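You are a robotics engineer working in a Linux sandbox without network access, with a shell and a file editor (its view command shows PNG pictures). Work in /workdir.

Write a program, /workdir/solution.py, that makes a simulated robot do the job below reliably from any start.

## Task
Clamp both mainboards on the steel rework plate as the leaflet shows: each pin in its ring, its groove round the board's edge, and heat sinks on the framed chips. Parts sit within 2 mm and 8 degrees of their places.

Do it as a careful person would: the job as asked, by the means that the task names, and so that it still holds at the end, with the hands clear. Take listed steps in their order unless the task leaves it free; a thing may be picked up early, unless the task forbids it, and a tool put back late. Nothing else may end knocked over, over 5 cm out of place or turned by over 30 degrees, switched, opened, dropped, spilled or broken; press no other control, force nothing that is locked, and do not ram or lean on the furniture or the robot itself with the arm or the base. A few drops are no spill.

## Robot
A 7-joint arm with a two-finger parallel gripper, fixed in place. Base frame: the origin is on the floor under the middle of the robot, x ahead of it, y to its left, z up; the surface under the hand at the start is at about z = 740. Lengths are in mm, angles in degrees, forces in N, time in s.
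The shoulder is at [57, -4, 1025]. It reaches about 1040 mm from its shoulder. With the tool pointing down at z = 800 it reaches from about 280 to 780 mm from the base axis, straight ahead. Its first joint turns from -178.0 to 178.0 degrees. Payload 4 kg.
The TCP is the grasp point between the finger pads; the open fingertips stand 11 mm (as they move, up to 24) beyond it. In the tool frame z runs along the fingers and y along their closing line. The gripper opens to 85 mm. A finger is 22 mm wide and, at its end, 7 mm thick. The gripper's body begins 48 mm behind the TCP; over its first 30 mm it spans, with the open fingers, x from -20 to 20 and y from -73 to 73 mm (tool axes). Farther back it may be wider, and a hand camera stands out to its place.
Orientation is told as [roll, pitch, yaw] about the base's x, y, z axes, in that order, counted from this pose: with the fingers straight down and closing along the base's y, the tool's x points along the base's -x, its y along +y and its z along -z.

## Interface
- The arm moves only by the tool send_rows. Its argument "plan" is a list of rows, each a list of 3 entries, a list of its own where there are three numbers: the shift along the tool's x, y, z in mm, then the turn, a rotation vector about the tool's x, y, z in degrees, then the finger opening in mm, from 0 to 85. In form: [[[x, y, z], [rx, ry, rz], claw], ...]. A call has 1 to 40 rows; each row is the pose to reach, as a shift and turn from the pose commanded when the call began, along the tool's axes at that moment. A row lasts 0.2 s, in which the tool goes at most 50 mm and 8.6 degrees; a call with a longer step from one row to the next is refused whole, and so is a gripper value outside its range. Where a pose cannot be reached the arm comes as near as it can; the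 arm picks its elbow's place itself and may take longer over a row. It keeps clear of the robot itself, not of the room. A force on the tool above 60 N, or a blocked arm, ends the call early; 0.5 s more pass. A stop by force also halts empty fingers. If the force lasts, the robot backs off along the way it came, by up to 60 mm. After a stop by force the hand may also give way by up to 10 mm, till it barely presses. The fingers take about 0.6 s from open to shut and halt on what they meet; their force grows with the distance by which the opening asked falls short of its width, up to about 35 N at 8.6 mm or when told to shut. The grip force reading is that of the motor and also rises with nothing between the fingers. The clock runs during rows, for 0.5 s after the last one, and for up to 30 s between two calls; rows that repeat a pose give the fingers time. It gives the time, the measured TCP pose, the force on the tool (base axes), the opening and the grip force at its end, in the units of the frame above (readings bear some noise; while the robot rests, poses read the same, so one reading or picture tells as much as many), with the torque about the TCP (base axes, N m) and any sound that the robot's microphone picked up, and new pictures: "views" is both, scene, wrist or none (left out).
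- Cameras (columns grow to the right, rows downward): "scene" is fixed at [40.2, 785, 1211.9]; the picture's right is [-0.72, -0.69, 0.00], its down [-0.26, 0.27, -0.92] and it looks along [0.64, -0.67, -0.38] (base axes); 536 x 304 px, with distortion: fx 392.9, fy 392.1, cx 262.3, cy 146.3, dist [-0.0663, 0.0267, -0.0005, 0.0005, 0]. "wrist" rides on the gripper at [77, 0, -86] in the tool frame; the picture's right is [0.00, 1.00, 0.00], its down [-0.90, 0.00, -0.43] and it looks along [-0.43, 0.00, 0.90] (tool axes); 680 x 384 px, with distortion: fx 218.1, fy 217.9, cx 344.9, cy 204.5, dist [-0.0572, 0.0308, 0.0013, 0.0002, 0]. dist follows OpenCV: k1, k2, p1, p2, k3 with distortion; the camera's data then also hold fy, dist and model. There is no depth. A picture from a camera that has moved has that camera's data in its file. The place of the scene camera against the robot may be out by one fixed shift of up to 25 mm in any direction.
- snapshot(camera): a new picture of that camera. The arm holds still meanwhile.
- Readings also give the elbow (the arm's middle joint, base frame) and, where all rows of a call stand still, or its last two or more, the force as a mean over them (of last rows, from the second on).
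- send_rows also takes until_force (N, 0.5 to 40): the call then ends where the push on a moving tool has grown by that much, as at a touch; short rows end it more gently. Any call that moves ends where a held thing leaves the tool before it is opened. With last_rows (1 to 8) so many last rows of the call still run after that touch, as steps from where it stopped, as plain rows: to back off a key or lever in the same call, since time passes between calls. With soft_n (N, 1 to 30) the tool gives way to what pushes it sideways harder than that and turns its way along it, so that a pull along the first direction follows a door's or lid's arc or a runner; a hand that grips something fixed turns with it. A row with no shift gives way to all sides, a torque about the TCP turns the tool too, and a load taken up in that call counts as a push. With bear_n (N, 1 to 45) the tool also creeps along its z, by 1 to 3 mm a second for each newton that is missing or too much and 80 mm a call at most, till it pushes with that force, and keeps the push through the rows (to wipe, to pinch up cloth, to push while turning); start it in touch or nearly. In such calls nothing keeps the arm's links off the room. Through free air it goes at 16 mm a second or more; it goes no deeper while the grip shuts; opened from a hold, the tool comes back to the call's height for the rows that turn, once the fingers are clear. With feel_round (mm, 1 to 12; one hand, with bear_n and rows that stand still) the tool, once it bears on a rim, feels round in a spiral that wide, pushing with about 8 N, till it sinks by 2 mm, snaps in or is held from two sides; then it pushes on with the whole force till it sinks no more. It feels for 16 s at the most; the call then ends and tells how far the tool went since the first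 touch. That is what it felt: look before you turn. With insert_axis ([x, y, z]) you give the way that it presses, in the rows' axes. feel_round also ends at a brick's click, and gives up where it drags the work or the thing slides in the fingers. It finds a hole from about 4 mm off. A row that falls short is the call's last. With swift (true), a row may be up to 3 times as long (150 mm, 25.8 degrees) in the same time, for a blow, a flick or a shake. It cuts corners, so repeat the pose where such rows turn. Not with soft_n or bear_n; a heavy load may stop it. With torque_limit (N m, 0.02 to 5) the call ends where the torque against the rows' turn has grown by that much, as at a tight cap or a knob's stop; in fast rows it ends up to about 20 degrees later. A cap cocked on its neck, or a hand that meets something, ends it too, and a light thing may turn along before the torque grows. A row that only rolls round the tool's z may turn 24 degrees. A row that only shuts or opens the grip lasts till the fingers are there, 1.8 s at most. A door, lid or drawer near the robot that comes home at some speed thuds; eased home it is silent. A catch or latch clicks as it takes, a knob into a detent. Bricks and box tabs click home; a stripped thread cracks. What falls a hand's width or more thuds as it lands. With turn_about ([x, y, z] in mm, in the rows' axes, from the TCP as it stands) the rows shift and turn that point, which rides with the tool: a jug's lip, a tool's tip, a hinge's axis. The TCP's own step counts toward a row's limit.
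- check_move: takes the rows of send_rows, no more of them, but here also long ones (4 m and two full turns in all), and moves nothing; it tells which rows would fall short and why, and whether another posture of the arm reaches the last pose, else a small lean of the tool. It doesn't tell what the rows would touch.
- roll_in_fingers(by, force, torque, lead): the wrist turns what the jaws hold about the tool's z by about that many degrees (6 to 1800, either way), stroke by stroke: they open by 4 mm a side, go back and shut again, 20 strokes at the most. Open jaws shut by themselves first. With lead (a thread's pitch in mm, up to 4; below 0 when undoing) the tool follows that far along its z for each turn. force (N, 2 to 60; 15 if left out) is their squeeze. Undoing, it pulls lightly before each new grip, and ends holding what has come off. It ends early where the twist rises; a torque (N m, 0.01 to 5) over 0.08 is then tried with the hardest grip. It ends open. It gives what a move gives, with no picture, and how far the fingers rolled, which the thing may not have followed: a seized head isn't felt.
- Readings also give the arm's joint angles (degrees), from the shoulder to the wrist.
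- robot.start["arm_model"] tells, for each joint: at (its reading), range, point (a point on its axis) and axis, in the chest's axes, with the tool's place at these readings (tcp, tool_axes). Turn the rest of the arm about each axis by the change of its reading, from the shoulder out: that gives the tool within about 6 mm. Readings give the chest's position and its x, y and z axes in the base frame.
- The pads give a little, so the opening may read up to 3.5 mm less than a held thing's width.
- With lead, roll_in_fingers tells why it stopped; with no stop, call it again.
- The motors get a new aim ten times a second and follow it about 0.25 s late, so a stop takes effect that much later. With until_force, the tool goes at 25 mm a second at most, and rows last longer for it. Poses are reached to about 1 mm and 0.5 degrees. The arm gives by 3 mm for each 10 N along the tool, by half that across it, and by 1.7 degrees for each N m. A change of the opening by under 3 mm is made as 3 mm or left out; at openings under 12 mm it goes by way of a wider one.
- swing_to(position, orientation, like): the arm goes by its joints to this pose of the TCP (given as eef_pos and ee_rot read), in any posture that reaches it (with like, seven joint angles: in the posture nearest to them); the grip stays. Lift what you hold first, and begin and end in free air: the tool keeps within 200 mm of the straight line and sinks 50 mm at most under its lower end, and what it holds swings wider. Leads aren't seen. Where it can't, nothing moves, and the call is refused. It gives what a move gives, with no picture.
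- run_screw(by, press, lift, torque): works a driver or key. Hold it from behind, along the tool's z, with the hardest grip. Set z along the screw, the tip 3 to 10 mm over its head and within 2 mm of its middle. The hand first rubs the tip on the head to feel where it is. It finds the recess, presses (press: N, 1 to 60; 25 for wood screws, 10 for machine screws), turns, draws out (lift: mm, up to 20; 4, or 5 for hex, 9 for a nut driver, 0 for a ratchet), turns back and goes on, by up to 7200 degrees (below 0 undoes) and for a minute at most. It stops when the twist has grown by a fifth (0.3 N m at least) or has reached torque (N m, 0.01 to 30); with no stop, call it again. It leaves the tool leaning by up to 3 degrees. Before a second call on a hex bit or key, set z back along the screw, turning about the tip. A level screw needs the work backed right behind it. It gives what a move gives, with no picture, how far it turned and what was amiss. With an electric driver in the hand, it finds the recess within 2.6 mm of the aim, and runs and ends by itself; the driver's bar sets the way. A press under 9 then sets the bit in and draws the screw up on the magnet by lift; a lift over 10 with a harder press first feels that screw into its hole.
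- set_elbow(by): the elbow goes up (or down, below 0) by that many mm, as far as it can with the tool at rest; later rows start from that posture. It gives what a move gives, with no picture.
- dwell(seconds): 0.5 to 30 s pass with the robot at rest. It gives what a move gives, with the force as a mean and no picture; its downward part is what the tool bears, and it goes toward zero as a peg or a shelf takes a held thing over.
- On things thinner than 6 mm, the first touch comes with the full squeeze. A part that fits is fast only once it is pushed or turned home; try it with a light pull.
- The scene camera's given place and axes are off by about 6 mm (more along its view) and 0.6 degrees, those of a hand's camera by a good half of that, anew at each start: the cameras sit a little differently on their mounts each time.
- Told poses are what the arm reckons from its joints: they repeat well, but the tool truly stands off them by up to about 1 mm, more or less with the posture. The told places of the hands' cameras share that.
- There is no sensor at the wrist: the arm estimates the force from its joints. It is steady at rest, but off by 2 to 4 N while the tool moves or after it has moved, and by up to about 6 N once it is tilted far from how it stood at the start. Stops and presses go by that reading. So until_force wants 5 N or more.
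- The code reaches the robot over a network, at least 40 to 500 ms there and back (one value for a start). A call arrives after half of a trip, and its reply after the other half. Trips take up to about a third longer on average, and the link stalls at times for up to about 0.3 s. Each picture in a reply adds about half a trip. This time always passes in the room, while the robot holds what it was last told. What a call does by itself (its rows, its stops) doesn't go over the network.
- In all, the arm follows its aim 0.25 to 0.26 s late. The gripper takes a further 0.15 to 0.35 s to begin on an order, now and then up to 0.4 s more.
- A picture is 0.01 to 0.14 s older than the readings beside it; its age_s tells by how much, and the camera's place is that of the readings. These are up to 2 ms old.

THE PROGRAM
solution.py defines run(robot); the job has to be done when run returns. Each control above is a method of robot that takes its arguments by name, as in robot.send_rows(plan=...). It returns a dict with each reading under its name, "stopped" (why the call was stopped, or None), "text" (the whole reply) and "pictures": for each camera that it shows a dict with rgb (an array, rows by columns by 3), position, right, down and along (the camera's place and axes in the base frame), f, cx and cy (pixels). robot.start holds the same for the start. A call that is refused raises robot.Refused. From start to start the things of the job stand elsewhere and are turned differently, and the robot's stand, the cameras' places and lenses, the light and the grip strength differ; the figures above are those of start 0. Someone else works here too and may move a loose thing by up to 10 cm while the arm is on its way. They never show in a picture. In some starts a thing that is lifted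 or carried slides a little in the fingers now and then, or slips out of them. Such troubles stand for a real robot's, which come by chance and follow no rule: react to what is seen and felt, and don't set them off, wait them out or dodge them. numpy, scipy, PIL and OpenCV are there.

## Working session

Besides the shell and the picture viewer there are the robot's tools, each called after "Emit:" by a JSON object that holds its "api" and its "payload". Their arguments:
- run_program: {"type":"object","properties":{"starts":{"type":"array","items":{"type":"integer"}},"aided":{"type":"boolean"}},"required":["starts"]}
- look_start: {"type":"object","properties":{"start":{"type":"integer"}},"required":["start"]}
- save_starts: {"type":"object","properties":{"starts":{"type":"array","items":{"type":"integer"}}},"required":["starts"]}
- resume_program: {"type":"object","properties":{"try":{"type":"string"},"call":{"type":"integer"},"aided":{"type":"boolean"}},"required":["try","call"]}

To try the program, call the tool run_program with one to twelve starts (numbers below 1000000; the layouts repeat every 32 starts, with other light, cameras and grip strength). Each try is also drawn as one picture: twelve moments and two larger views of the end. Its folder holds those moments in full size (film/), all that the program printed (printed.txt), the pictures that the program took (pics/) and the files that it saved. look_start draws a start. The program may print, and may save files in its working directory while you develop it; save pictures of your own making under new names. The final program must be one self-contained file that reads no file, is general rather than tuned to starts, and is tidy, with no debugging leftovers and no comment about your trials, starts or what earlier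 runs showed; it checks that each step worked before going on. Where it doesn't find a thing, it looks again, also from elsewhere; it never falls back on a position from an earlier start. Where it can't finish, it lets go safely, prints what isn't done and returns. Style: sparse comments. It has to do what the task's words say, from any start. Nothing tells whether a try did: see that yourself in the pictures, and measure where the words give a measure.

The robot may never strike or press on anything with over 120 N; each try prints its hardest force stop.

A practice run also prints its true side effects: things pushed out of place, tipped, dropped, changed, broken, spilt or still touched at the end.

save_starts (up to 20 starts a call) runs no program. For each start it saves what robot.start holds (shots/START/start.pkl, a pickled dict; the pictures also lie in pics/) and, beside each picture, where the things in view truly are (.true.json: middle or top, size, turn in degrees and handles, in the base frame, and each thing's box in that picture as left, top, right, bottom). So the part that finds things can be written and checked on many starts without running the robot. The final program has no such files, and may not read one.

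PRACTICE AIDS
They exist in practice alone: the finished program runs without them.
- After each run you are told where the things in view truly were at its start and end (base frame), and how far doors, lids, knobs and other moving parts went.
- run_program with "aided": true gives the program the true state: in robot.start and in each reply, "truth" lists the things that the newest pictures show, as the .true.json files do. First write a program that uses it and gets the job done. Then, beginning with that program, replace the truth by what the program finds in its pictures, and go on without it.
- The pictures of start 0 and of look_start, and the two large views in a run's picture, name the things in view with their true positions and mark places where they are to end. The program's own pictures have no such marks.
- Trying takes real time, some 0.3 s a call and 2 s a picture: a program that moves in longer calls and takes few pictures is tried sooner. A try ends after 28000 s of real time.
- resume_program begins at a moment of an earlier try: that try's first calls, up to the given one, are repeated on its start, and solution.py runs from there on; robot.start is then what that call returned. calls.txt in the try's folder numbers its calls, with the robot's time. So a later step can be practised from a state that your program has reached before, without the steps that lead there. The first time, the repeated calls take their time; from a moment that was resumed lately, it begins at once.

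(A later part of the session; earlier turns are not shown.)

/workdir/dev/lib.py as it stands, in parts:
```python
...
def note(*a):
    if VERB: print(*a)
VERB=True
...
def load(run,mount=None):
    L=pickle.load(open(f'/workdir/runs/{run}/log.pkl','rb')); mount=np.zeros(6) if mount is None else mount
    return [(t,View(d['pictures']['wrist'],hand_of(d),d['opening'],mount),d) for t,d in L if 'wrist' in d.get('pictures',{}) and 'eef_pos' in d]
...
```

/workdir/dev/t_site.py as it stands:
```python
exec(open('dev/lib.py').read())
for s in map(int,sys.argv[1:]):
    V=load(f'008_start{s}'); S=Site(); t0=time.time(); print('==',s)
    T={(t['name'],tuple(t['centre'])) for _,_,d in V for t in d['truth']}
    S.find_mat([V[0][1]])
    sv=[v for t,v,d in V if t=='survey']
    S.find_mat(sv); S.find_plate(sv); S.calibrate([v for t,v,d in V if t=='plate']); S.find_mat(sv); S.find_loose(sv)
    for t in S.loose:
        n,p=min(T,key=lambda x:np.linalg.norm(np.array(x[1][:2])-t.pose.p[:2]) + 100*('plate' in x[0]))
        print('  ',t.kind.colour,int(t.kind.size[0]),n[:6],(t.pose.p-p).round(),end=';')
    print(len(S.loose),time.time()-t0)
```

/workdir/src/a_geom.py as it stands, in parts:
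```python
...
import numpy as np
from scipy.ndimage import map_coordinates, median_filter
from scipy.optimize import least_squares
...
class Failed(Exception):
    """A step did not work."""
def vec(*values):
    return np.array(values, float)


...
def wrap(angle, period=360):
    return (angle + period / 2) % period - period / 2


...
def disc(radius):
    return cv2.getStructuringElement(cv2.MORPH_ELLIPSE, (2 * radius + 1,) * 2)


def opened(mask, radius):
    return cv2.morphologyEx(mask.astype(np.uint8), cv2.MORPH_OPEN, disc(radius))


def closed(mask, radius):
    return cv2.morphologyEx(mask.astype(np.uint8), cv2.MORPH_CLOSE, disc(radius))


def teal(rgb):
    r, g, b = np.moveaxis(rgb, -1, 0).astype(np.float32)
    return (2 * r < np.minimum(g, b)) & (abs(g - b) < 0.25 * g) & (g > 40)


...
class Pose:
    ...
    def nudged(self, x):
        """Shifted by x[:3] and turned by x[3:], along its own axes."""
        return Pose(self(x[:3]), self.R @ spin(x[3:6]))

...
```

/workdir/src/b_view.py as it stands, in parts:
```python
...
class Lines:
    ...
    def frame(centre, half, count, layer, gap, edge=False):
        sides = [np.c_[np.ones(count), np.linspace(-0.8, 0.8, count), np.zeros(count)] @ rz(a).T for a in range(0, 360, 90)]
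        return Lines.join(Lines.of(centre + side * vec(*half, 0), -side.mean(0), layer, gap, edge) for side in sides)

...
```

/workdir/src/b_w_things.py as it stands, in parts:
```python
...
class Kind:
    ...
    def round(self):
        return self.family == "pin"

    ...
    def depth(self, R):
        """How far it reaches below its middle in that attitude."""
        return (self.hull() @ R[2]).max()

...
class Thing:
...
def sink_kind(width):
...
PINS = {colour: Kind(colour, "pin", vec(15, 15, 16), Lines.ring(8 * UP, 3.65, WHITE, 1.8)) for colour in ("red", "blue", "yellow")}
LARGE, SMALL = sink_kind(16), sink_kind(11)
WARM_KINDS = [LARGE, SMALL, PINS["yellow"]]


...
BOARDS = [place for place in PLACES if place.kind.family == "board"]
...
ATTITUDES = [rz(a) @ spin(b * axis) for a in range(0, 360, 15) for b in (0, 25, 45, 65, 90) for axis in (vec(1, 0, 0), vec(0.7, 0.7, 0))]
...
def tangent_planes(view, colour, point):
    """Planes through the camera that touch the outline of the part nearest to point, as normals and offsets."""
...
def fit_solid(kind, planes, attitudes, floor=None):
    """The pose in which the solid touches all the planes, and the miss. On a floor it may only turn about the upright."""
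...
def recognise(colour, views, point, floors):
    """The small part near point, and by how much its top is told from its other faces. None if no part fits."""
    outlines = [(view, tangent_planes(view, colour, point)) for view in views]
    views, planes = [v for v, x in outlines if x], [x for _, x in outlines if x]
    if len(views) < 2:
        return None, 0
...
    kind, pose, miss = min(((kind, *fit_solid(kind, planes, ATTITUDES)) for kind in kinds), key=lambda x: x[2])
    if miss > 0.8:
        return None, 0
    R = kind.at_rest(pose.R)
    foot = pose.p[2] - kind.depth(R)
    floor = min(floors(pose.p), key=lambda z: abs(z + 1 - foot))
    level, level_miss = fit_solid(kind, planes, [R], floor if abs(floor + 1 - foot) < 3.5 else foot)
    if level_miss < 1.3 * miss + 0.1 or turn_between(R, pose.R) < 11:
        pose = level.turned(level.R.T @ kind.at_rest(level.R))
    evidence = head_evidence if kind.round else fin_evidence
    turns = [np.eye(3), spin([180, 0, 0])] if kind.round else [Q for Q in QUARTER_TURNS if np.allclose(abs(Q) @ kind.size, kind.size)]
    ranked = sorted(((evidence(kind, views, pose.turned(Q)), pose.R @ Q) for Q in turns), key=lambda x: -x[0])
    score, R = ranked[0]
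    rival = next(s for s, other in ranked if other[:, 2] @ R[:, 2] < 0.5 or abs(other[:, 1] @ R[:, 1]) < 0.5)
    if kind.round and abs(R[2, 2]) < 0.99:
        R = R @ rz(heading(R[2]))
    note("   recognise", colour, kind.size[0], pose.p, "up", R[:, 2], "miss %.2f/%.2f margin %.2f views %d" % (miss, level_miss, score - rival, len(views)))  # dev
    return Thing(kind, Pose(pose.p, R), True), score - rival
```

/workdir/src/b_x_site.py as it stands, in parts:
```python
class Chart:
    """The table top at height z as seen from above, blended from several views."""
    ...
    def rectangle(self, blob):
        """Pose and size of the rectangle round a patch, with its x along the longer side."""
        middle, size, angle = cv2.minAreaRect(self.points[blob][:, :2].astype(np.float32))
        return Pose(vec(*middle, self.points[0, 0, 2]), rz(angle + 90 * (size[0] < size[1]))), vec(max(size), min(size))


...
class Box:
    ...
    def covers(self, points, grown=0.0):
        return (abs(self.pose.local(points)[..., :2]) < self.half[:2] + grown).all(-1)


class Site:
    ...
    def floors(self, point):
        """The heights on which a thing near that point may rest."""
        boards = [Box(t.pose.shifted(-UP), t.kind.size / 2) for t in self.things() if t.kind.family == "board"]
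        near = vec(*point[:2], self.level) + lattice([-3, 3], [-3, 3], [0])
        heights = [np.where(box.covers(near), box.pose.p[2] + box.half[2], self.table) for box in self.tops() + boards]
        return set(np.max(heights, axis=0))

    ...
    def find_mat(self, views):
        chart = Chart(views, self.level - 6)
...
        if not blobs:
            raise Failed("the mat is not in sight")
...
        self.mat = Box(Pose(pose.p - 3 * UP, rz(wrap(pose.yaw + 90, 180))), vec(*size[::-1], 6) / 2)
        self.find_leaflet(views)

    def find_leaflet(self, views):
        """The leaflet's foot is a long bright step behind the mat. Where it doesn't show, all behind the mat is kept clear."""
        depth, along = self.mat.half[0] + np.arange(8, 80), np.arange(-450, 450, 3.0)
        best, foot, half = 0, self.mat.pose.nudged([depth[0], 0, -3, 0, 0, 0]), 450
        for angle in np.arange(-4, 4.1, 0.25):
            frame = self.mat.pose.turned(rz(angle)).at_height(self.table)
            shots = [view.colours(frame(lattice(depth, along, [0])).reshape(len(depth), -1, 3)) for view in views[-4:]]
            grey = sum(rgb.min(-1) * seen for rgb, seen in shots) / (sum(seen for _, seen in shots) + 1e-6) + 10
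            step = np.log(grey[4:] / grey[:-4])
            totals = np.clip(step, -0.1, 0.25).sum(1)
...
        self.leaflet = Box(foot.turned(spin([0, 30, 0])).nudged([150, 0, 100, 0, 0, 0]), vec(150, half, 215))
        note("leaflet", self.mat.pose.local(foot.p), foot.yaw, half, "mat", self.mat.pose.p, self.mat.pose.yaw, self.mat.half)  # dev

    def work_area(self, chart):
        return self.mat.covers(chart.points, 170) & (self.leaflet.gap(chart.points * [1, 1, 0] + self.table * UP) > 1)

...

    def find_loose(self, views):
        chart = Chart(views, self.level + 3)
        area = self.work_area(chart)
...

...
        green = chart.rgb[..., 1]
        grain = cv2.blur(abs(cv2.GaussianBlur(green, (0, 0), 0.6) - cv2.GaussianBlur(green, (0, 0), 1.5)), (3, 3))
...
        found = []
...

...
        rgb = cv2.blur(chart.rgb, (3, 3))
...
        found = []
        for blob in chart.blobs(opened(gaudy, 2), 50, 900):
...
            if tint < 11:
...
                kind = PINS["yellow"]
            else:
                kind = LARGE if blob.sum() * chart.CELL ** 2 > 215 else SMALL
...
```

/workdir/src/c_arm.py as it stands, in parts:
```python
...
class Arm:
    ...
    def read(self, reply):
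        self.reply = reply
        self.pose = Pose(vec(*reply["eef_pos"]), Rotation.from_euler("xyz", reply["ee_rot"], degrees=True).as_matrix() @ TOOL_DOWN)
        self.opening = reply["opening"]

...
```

```bash
cd /workdir && python - <<'E'
s=open('src/b_x_site.py').read()
s=s.replace('''        blobs = chart.blobs(closed(opened(teal(chart.rgb), 1), 3), 30000)
        if not blobs:
            raise Failed("the mat is not in sight")
        pose, size = chart.rectangle(blobs[0])
''','''        blobs = chart.blobs(closed(opened(teal(chart.rgb), 1), 3), 8000)
        if not blobs:
            raise Failed("the mat is not in sight")
        pose, size = chart.rectangle(np.any(blobs, axis=0))
''')
s=s.replace('''            span = along[cv2.medianBlur(step[totals.argmax(), None].astype(np.float32), 5)[0] > 0.06]
            if totals.max() > best and len(span) > 80:
                best, (low, high) = totals.max(), np.percentile(span, [2, 98])
                foot, half = frame.nudged([depth[totals.argmax() + 2], (low + high) / 2, 0, 0, 0, 0]), (high - low) / 2 + 14
''','''            bright = np.flatnonzero(median_filter(step[totals.argmax()], 7) > 0.08)
            span = along[max(np.split(bright, np.flatnonzero(np.diff(bright) > 10) + 1), key=len)]
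            if totals.max() > best and len(span) > 110:
                best, half = totals.max(), max(np.ptp(span) / 2, 212) + 5
                foot = frame.nudged([depth[totals.argmax() + 2], (span[0] + span[-1]) / 2, 0, 0, 0, 0])
''')
a=s.index("    def find_loose")
s=s[:a]+'''    def find_loose(self, views):
        chart = Chart(views, self.level + 3)
        area = self.work_area(chart)
        self.loose = self.find_boards(chart, area) + self.find_parts(chart, area)

    def find_boards(self, chart, area):
        """Boards are broad patches of fine grain."""
        green = chart.rgb[..., 1]
        grain = cv2.blur(abs(cv2.GaussianBlur(green, (0, 0), 0.6) - cv2.GaussianBlur(green, (0, 0), 1.5)), (3, 3))
        grain = np.where(area & ~teal(chart.rgb), np.minimum(grain - np.median(grain[teal(chart.rgb)]), 2.5), -1)
        for board in self.placed.keys() & BOARDS:
            grain[Box(self.plate @ board.pose, board.kind.size / 2).covers(chart.points, 4)] = -1
        grain = cv2.filter2D(grain, -1, disc(14) / disc(14).sum())
        _, g, b = np.moveaxis(cv2.blur(chart.rgb, (21, 21)), -1, 0)
        found = []
        for kind in (board.kind for board in BOARDS if board not in self.placed):
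            score = grain * ((g > 1.13 * b) == (kind.colour == "green"))
            blobs = chart.blobs((score > max(0.88 * score.max(), 1)).astype(np.uint8), 0)
            found += [Thing(kind, Pose(chart.points[blob].mean(0), np.eye(3))) for blob in blobs[:2]]
            note("   boards", kind.colour, [(chart.points[x].mean(0), score[x].max().round(2)) for x in chart.blobs((score > 1).astype(np.uint8), 0)])  # dev
        return found

    def find_parts(self, chart, area):
        """Pins and heat sinks are small patches of strong colour."""
        rgb = cv2.blur(chart.rgb, (3, 3))
        hue, saturation, value = np.moveaxis(cv2.cvtColor(rgb, cv2.COLOR_RGB2HSV), -1, 0)
        gaudy = area & (saturation > 0.22) & (saturation * value > 36) & ((hue < 70) | (hue > 207))
        for place in self.placed.keys() - BOARDS:
            gaudy &= np.linalg.norm((chart.points - self.plate(self.placed[place].p))[..., :2], axis=-1) > 14
        found = []
        for blob in chart.blobs(opened(gaudy, 2), 50, 900):
            tint, point = np.median(wrap(hue[blob])), chart.points[blob].mean(0)
            if tint < 11:
                kind = PINS["blue" if tint < -80 else "red"]
            elif tint > 39 and np.median(saturation[blob]) > 0.42:
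                kind = PINS["yellow"]
            else:
                kind = LARGE if blob.sum() * chart.CELL ** 2 > 215 else SMALL
            found.append(Thing(kind, Pose(vec(*point[:2], max(self.floors(point)) + 8), np.eye(3))))
            note("   blob", kind.colour, kind.size[0], point[:2].round(), round(tint), blob.sum() * 2.25, "%.2f" % np.median(saturation[blob]))  # dev
        return found
'''
open('src/b_x_site.py','w').write(s)
s=open('src/a_geom.py').read()
s=s.replace("import map_coordinates","import map_coordinates, median_filter")
open('src/a_geom.py','w').write(s)
s=open('src/b_w_things.py').read()
s=s.replace('kinds = [LARGE, SMALL] if colour == "copper" else [PINS[colour]]','kinds = WARM_KINDS if colour in ("copper", "yellow") else [PINS[colour]]')
s=s.replace("LARGE, SMALL = sink_kind(16), sink_kind(11)\n","LARGE, SMALL = sink_kind(16), sink_kind(11)\nWARM_KINDS = [LARGE, SMALL, PINS[\"yellow\"]]\n")
open('src/b_w_things.py','w').write(s)
E
sed -i 's/VERB=False; S.find_loose(sv); VERB=True/S.find_loose(sv)/' dev/t_site.py
python dev/t_site.py 4 10 20 27 28 29 | grep -v "blob red\|^plate\|^calib\|blob blue"
cat > dev/t_rec.py <<'E'
exec(open('dev/lib.py').read())
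cal=pickle.load(open('dev/cal.pkl','rb')); VERB=False
for s in (4,10,20,27,28,29):
    V=load(f'008_start{s}',cal[s][0]); groups=[]
    for t,v,d in V:
        if d.get('info') and ('sink' in t or 'yellow' in t):
            if groups and groups[-1][0]==d['info']: groups[-1][1].append(v)
            else: groups.append((d['info'],[v]))
    for info,vs in groups:
        col='copper'; c=vec(*info['centre']); t0=time.time()
        T,mg=recognise(col,vs,c+[2,-2,1],lambda p:[740 if info['foot_top_z'][0]<744 else 746]); P=T.pose
        pl=[tangent_planes(v,col,c) for v in vs]; pl=[x for x in pl if x]
        print(s,info['name'][:10],'|',T.kind.size[0],(P.p-c).round(1),'tilt',info['tilt'],round(P.tilt),'dyaw',round(wrap(P.yaw-info['yaw'],180)),'margin %.2f'%mg,len(pl),np.array([fit_solid(k,pl,ATTITUDES)[1] for k in WARM_KINDS]),'%.1f'%(time.time()-t0))
E
python dev/t_rec.py
```

```text
== 4
leaflet [155.61 178.36  -3.  ] 1.2376731634140015 217 mat [577.4   46.07 743.  ] 0.7376731634140016 [147.16 334.03   3.  ]
leaflet [181.34   9.63  -3.  ] -0.07063525915145882 217 mat [583.93  57.02 743.  ] 0.6793647408485413 [149.2  339.27   3.  ]
leaflet [182.41  10.41  -3.  ] 0.18206042051315308 217 mat [582.35  54.21 743.  ] 0.6820604205131531 [149.31 339.46   3.  ]
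   boards grey [(array([556.64, 106.47, 755.  ]), np.float32(1.98)), (array([555.46,  -1.67, 755.  ]), np.float32(1.66)), (array([654.07, 225.41, 755.  ]), np.float32(2.42)), (array([748.38, -23.58, 755.  ]), np.float32(1.37)), (array([444.05,  12.59, 755.  ]), np.float32(1.11))]
   boards green [(array([654.32, 319.73, 755.  ]), np.float32(2.33)), (array([586. ,  79.5, 755. ]), np.float32(1.48))]
   blob copper 16.0 [686. 114.] 25 243.0 0.61
   blob copper 16.0 [559. 372.] 26 220.5 0.42
   blob yellow 15.0 [ 679. -272.] 51 202.5 0.61
   blob copper 11.0 [418. 322.] 35 159.75 0.34
   blob copper 11.0 [455. 301.] 37 81.0 0.37
   grey 46 custom [-0.  0. -1.];   green 46 donor  [ 1. -0. -1.];   copper 16 large  [1. 0. 3.];   red 15 red cl [ 1. -0.  1.];   copper 16 large  [ 1. -1.  3.];   yellow 15 yellow [ 0. -2.  0.];   blue 15 blue c [ 1. -1.  0.];   blue 15 blue c [1. 0. 0.];   blue 15 blue c [-1.  0.  0.];   blue 15 blue c [1. 0. 0.];   red 15 red cl [1. 2. 0.];   copper 11 small  [ 3. -2.  3.];   red 15 red cl [0. 2. 0.];   red 15 red cl [0. 1. 0.];   copper 11 small  [1. 1. 3.];15 4.088425397872925
== 10
leaflet [159.92 -95.41  -3.  ] 0.5895080566406252 217 mat [589.72  40.17 743.  ] -0.160491943359375 [145.65 337.57   3.  ]
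leaflet [169.57 -40.47  -3.  ] -1.0 217 mat [595.75  48.   743.  ] 0.0 [149.25 339.     3.  ]
leaflet [170.57 -40.48  -3.  ] -1.0 217 mat [594.25  44.25 743.  ] 0.0 [149.25 338.25   3.  ]
   boards grey [(array([505.48, -26.84, 755.  ]), np.float32(1.99)), (array([613.76, -38.53, 755.  ]), np.float32(1.79)), (array([667.88, 214.88, 755.  ]), np.float32(2.35)), (array([452.78,  58.21, 755.  ]), np.float32(1.36)), (array([296.87,  38.52, 755.  ]), np.float32(1.47)), (array([301.36, 396.97, 755.  ]), np.float32(1.18)), (array([753.18, 281.46, 755.  ]), np.float32(1.4)), (array([ 297.01, -263.75,  755.  ]), np.float32(1.16)), (array([752.11, 167.08, 755.  ]), np.float32(1.04)), (array([ 816.8 , -234.88,  755.  ]), np.float32(1.11)), (array([ 428.5 , -170.25,  755.  ]), np.float32(1.03)), (array([295.5 ,  96.75, 755.  ]), np.float32(1.01))]
   boards green [(array([670.4 , 308.95, 755.  ]), np.float32(2.34)), (array([760.08, 282.95, 755.  ]), np.float32(1.4))]
   blob copper 16.0 [759. 284.] 26 281.25 0.49
   blob copper 16.0 [727.  67.] 25 247.5 0.56
   blob yellow 15.0 [ 726. -230.] 50 184.5 0.60
   blob copper 11.0 [400. 203.] 19 144.0 0.49
   blob copper 11.0 [524. 359.] 28 103.5 0.51
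   grey 46 custom [-2.  1. -1.];   green 46 donor  [ 2. -0. -1.];   copper 16 large  [1. 0. 0.];   copper 16 large  [1. 1. 3.];   blue 15 blue c [2. 3. 1.];   blue 15 blue c [ 1. -0.  0.];   blue 15 blue c [ 0. -1.  0.];   yellow 15 yellow [ 0. -0.  0.];   red 15 red cl [0. 2. 0.];   blue 15 blue c [1. 0. 0.];   red 15 red cl [ 1. -0.  0.];   red 15 red cl [1. 1. 0.];   copper 11 small  [3. 2. 3.];   copper 11 small  [2. 0. 3.];   red 15 red cl [0. 1. 0.];15 3.8093879222869873
== 20
leaflet [157.81   0.    -3.  ] -0.4151763916015625 450 mat [588.65  73.78 743.  ] -0.4151763916015625 [149.81 345.39   3.  ]
leaflet [174.25   0.76  -3.  ] 0.25 217 mat [594.25  63.   743.  ] 0.0 [149.25 340.5    3.  ]
leaflet [173.25   0.    -3.  ] 0.0 217 mat [591.25  66.   743.  ] 0.0 [149.25 339.     3.  ]
   boards grey [(array([567.65, 117.56, 755.  ]), np.float32(1.95)), (array([566.04,   9.02, 755.  ]), np.float32(1.66)), (array([665.64, 235.14, 755.  ]), np.float32(2.48)), (array([392.84,  92.95, 755.  ]), np.float32(1.6)), (array([294.85,  70.32, 755.  ]), np.float32(1.32)), (array([ 293.52, -291.57,  755.  ]), np.float32(1.33)), (array([ 580.03, -286.4 ,  755.  ]), np.float32(1.27)), (array([745.95,  38.81, 755.  ]), np.float32(1.32)), (array([743.5, 262.5, 755. ]), np.float32(1.01))]
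   boards green [(array([666.02, 330.45, 755.  ]), np.float32(2.48))]
   blob copper 16.0 [732. 304.] 23 281.25 0.64
   blob copper 16.0 [728. 264.] 24 254.25 0.61
   blob copper 16.0 [535. 414.] 29 225.0 0.47
   blob yellow 15.0 [ 620. -179.] 49 177.75 0.61
   blob copper 11.0 [485.  -4.] 26 108.0 0.55
   grey 46 custom [ 1. -0. -1.];   green 46 donor  [ 1.  0. -1.];   red 15 red cl [3. 2. 0.];   copper 16 large  [2. 1. 3.];   copper 16 large  [2. 1. 3.];   blue 15 blue c [1. 3. 0.];   red 15 red cl [2. 2. 0.];   copper 16 small  [ 1. -3.  3.];   blue 15 blue c [ 1. -0.  0.];   blue 15 blue c [ 1. -1.  1.];   blue 15 blue c [ 1. -0.  0.];   red 15 red cl [2. 1. 0.];   red 15 red cl [0. 2. 0.];   yellow 15 yellow [ 0. -0.  0.];   copper 11 small  [1. 1. 3.];15 3.635150671005249
== 27
leaflet [162.72 191.93  -3.  ] 0.2651824951171875 217 mat [596.49 108.96 743.  ] -0.23481750488281253 [151.39 343.     3.  ]
leaflet [172.98 -16.5   -3.  ] 0.13641828298568726 222.5 mat [591.17 120.41 743.  ] 0.13641828298568726 [149.98 341.26   3.  ]
leaflet [176.01 -18.7   -3.  ] 0.7500000000000001 217 mat [591.25 115.5  743.  ] 0.0 [150.75 339.     3.  ]
   boards grey [(array([571.51, 168.97, 755.  ]), np.float32(1.77)), (array([563.4 ,  60.19, 755.  ]), np.float32(1.65)), (array([664.91, 285.71, 755.  ]), np.float32(2.27)), (array([292.68, 107.1 , 755.  ]), np.float32(1.44)), (array([753.15, -83.05, 755.  ]), np.float32(1.21)), (array([435.89,  88.08, 755.  ]), np.float32(1.19)), (array([294.28, 467.55, 755.  ]), np.float32(1.15)), (array([ 293.36, -191.44,  755.  ]), np.float32(1.17)), (array([292.45, 165.95, 755.  ]), np.float32(1.05)), (array([749.5 , 285.75, 755.  ]), np.float32(1.05)), (array([ 812.5 , -140.75,  755.  ]), np.float32(1.04)), (array([754.75, -29.25, 755.  ]), np.float32(1.01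)), (array([632.5, 378. , 755. ]), np.float32(1.03)), (array([755.5, -37.5, 755. ]), np.float32(1.0))]
   boards green [(array([664.68, 379.56, 755.  ]), np.float32(2.35))]
   blob copper 16.0 [580. 304.] 25 238.5 0.62
   blob copper 16.0 [716. 459.] 25 234.0 0.61
   blob yellow 15.0 [ 660. -141.] 53 146.25 0.58
   blob copper 11.0 [413. 162.] 25 117.0 0.47
   blob copper 11.0 [480. 102.] 33 72.0 0.44
   grey 46 custom [-1.  1. -1.];   green 46 donor  [-1. -0. -1.];   blue 15 blue c [ 1. -0.  0.];   blue 15 blue c [ 4. -0.  0.];   copper 16 large  [1. 1. 3.];   copper 16 large  [-0. -2. -1.];   blue 15 blue c [ 3. -1.  0.];   red 15 red cl [-0.  3.  0.];   blue 15 blue c [ 3. -0.  0.];   red 15 red cl [-1.  1.  0.];   red 15 red cl [-0.  2.  0.];   yellow 15 yellow [ 2. -1.  0.];   red 15 red cl [1. 1. 0.];   copper 11 small  [6. 1. 3.];   copper 11 small  [ 1. -0.  3.];15 3.8016645908355713
== 28
leaflet [156.46  -0.    -3.  ] 0.3380242884159088 450 mat [591.59 102.95 743.  ] 0.3380242884159088 [148.46 337.03   3.  ]
leaflet [170.98  19.53  -3.  ] -0.8704014420509338 218.0 mat [595.02 101.96 743.  ] 0.629598557949066 [149.41 339.09   3.  ]
leaflet [171.4   18.77  -3.  ] -1.2474183440208435 218.0 mat [593.54 104.05 743.  ] 0.5025816559791565 [149.75 339.72   3.  ]
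   boards grey [(array([569.22, 155.93, 755.  ]), np.float32(1.83)), (array([568.46,  45.18, 755.  ]), np.float32(1.62)), (array([664.68, 275.04, 755.  ]), np.float32(2.39)), (array([296.1 , 409.62, 755.  ]), np.float32(1.35)), (array([637.38, 452.9 , 755.  ]), np.float32(1.27)), (array([359.24, 135.26, 755.  ]), np.float32(1.16)), (array([296.66,  49.21, 755.  ]), np.float32(1.21))]
   boards green [(array([666.37, 368.86, 755.  ]), np.float32(2.37)), (array([594.25, 127.5 , 755.  ]), np.float32(1.21))]
   blob copper 16.0 [695. 200.] 26 272.25 0.58
   blob copper 11.0 [639. 450.] 24 164.25 0.63
   blob yellow 15.0 [ 628. -141.] 54 139.5 0.58
   blob copper 11.0 [356. 137.] 24 137.25 0.46
   blob copper 11.0 [526. 398.] 27 123.75 0.55
   grey 46 custom [-3.  2. -1.];   green 46 donor  [ 0.  1. -1.];   copper 16 large  [-1.  2.  3.];   red 15 red cl [-0.  4.  0.];   blue 15 blue c [-1.  1.  0.];   blue 15 blue c [-0.  1.  0.];   red 15 red cl [-1.  3.  0.];   red 15 red cl [-1.  1.  0.];   blue 15 blue c [0. 2. 0.];   copper 11 large  [ 3.  3. -2.];   blue 15 blue c [-1. -0.  0.];   red 15 red cl [0. 1. 0.];   yellow 15 yellow [-2.  0.  0.];   copper 11 small  [2. 5. 3.];   copper 11 small  [0. 1. 3.];15 3.634945869445801
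== 29
leaflet [157.23   2.19  -3.  ] 0.42309853434562683 217 mat [586.84 160.64 743.  ] 0.1730985343456268 [147.24 336.3    3.  ]
leaflet [173.52  -3.74  -3.  ] 0.25 219.5 mat [592. 168. 743.] 0.0 [148.5 337.5   3. ]
leaflet [174.27  -3.74  -3.  ] 0.25 219.5 mat [589.75 165.   743.  ] 0.0 [149.25 339.     3.  ]
   boards grey [(array([565.86, 217.84, 755.  ]), np.float32(1.98)), (array([561.04, 108.95, 755.  ]), np.float32(1.65)), (array([663.22, 335.46, 755.  ]), np.float32(2.47)), (array([290.18, 166.36, 755.  ]), np.float32(1.33)), (array([294.04, 216.71, 755.  ]), np.float32(1.23)), (array([ 294.98, -140.94,  755.  ]), np.float32(1.34)), (array([751.12, 413.23, 755.  ]), np.float32(1.23)), (array([745.74, 158.39, 755.  ]), np.float32(1.28)), (array([432.05, 464.48, 755.  ]), np.float32(1.05)), (array([746.74,  34.26, 755.  ]), np.float32(1.07)), (array([ 422.88, -105.25,  755.  ]), np.float32(1.02)), (array([ 287.  , -214.33,  755.  ]), np.float32(1.03))]
   boards green [(array([664.68, 429.14, 755.  ]), np.float32(2.4)), (array([591.25, 189.  , 755.  ]), np.float32(1.48))]
   blob yellow 15.0 [ 605. -183.] 46 321.75 0.61
   blob copper 16.0 [699. 109.] 25 299.25 0.57
   blob copper 16.0 [750. 415.] 21 270.0 0.64
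   blob copper 11.0 [429. 462.] 23 211.5 0.52
   blob copper 11.0 [460.  86.] 26 135.0 0.53
   grey 46 custom [-3.  1. -1.];   green 46 donor  [-0. -1. -1.];   yellow 15 yellow [1. 2. 0.];   copper 16 large  [0. 0. 3.];   copper 16 large  [ 1. -0. -1.];   red 15 red cl [1. 1. 0.];   blue 15 blue c [1. 2. 1.];   red 15 red cl [-0.  1.  0.];   copper 11 small  [ 1. -2.  3.];   blue 15 blue c [1. 1. 0.];   red 15 red cl [-1.  1.  0.];   red 15 red cl [0. 1. 0.];   blue 15 blue c [-0. -1.  0.];   blue 15 blue c [-1.  1.  0.];   copper 11 small  [-1.  0.  3.];15 3.4052717685699463
4 small heat | 11.0 [0.5 1.  1.4] tilt 90 90 dyaw -65 margin 0.01 3 [0.65 0.42 0.5 ] 0.3
4 large heat | 16.0 [0.5 0.1 0.6] tilt 0 0 dyaw 1 margin 1.56 2 [0.2  0.51 0.29] 0.2
4 large heat | 16.0 [0.3 0.3 0.6] tilt 0 0 dyaw -1 margin 1.42 2 [0.16 0.44 0.37] 0.2
4 yellow cla | 15.0 [ 0.3 -0.4 -0. ] tilt 0 0 dyaw 83 margin 0.99 2 [0.61 0.72 0.32] 0.3
10 large heat | 16.0 [0.3 0.8 0.5] tilt 90 90 dyaw 69 margin 0.10 3 [0.22 0.69 0.73] 0.2
10 large heat | 16.0 [0.4 1.1 0.5] tilt 0 0 dyaw -2 margin 1.51 2 [0.28 0.59 0.44] 0.2
10 small heat | 11.0 [0.5 1.1 0.5] tilt 0 0 dyaw 0 margin 0.24 2 [0.38 0.2  0.44] 0.2
10 yellow cla | 15.0 [0.1 0.3 0. ] tilt 0 0 dyaw 23 margin 0.74 2 [0.55 0.69 0.32] 0.2
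20 small heat | 11.0 [1.5 0.6 0.7] tilt 90 90 dyaw 65 margin 0.02 3 [0.53 0.21 0.6 ] 0.3
20 large heat | 16.0 [1.1 0.7 0.6] tilt 0 0 dyaw 1 margin 1.56 2 [0.28 0.52 0.4 ] 0.2
20 large heat | 16.0 [1.2 0.3 0.5] tilt 0 0 dyaw 0 margin 1.70 2 [0.17 0.46 0.37] 0.2
20 yellow cla | 15.0 [ 0.3 -0.3 -0. ] tilt 0 0 dyaw 66 margin 0.87 2 [0.67 0.61 0.32] 0.2
27 large heat | 16.0 [1.7 0.2 0.1] tilt 39 40 dyaw -4 margin 2.68 3 [0.25 0.58 0.61] 0.3
27 large heat | 16.0 [1.1 0.9 0.6] tilt 0 0 dyaw -1 margin 1.87 2 [0.2  0.52 0.36] 0.2
27 small heat | 11.0 [1.1 0.2 0.6] tilt 0 0 dyaw -1 margin 0.33 2 [0.42 0.18 0.35] 0.2
27 yellow cla | 15.0 [ 1.  -0.3 -0. ] tilt 0 0 dyaw -67 margin 0.95 2 [0.65 0.6  0.26] 0.2
28 large heat | 16.0 [-0.5  1.   0. ] tilt 30 30 dyaw 0 margin 2.08 3 [0.29 0.51 0.56] 0.2
28 large heat | 16.0 [-0.4  0.4  0.6] tilt 0 0 dyaw 1 margin 1.51 2 [0.15 0.4  0.3 ] 0.2
28 small heat | 11.0 [-0.8  0.8  0.5] tilt 0 0 dyaw 1 margin 0.59 2 [0.5  0.17 0.35] 0.2
28 yellow cla | 15.0 [-0.8 -0.6 -0. ] tilt 0 0 dyaw -5 margin 0.95 2 [0.61 0.54 0.22] 0.2
29 large heat | 16.0 [ 0.6 -0.3 -0.5] tilt 19 20 dyaw 1 margin 2.04 3 [0.25 0.49 0.5 ] 0.2
29 large heat | 16.0 [-0.  -0.5  0.5] tilt 0 0 dyaw 1 margin 1.55 2 [0.24 0.53 0.46] 0.2
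29 small heat | 11.0 [-0.5 -0.7  1.1] tilt 0 0 dyaw 1 margin 0.47 2 [0.45 0.17 0.44] 0.2
29 yellow cla | 15.0 [ 0.7 -0.4  0. ] tilt 0 0 dyaw 4 margin 0.74 2 [0.61 0.63 0.3 ] 0.2
```

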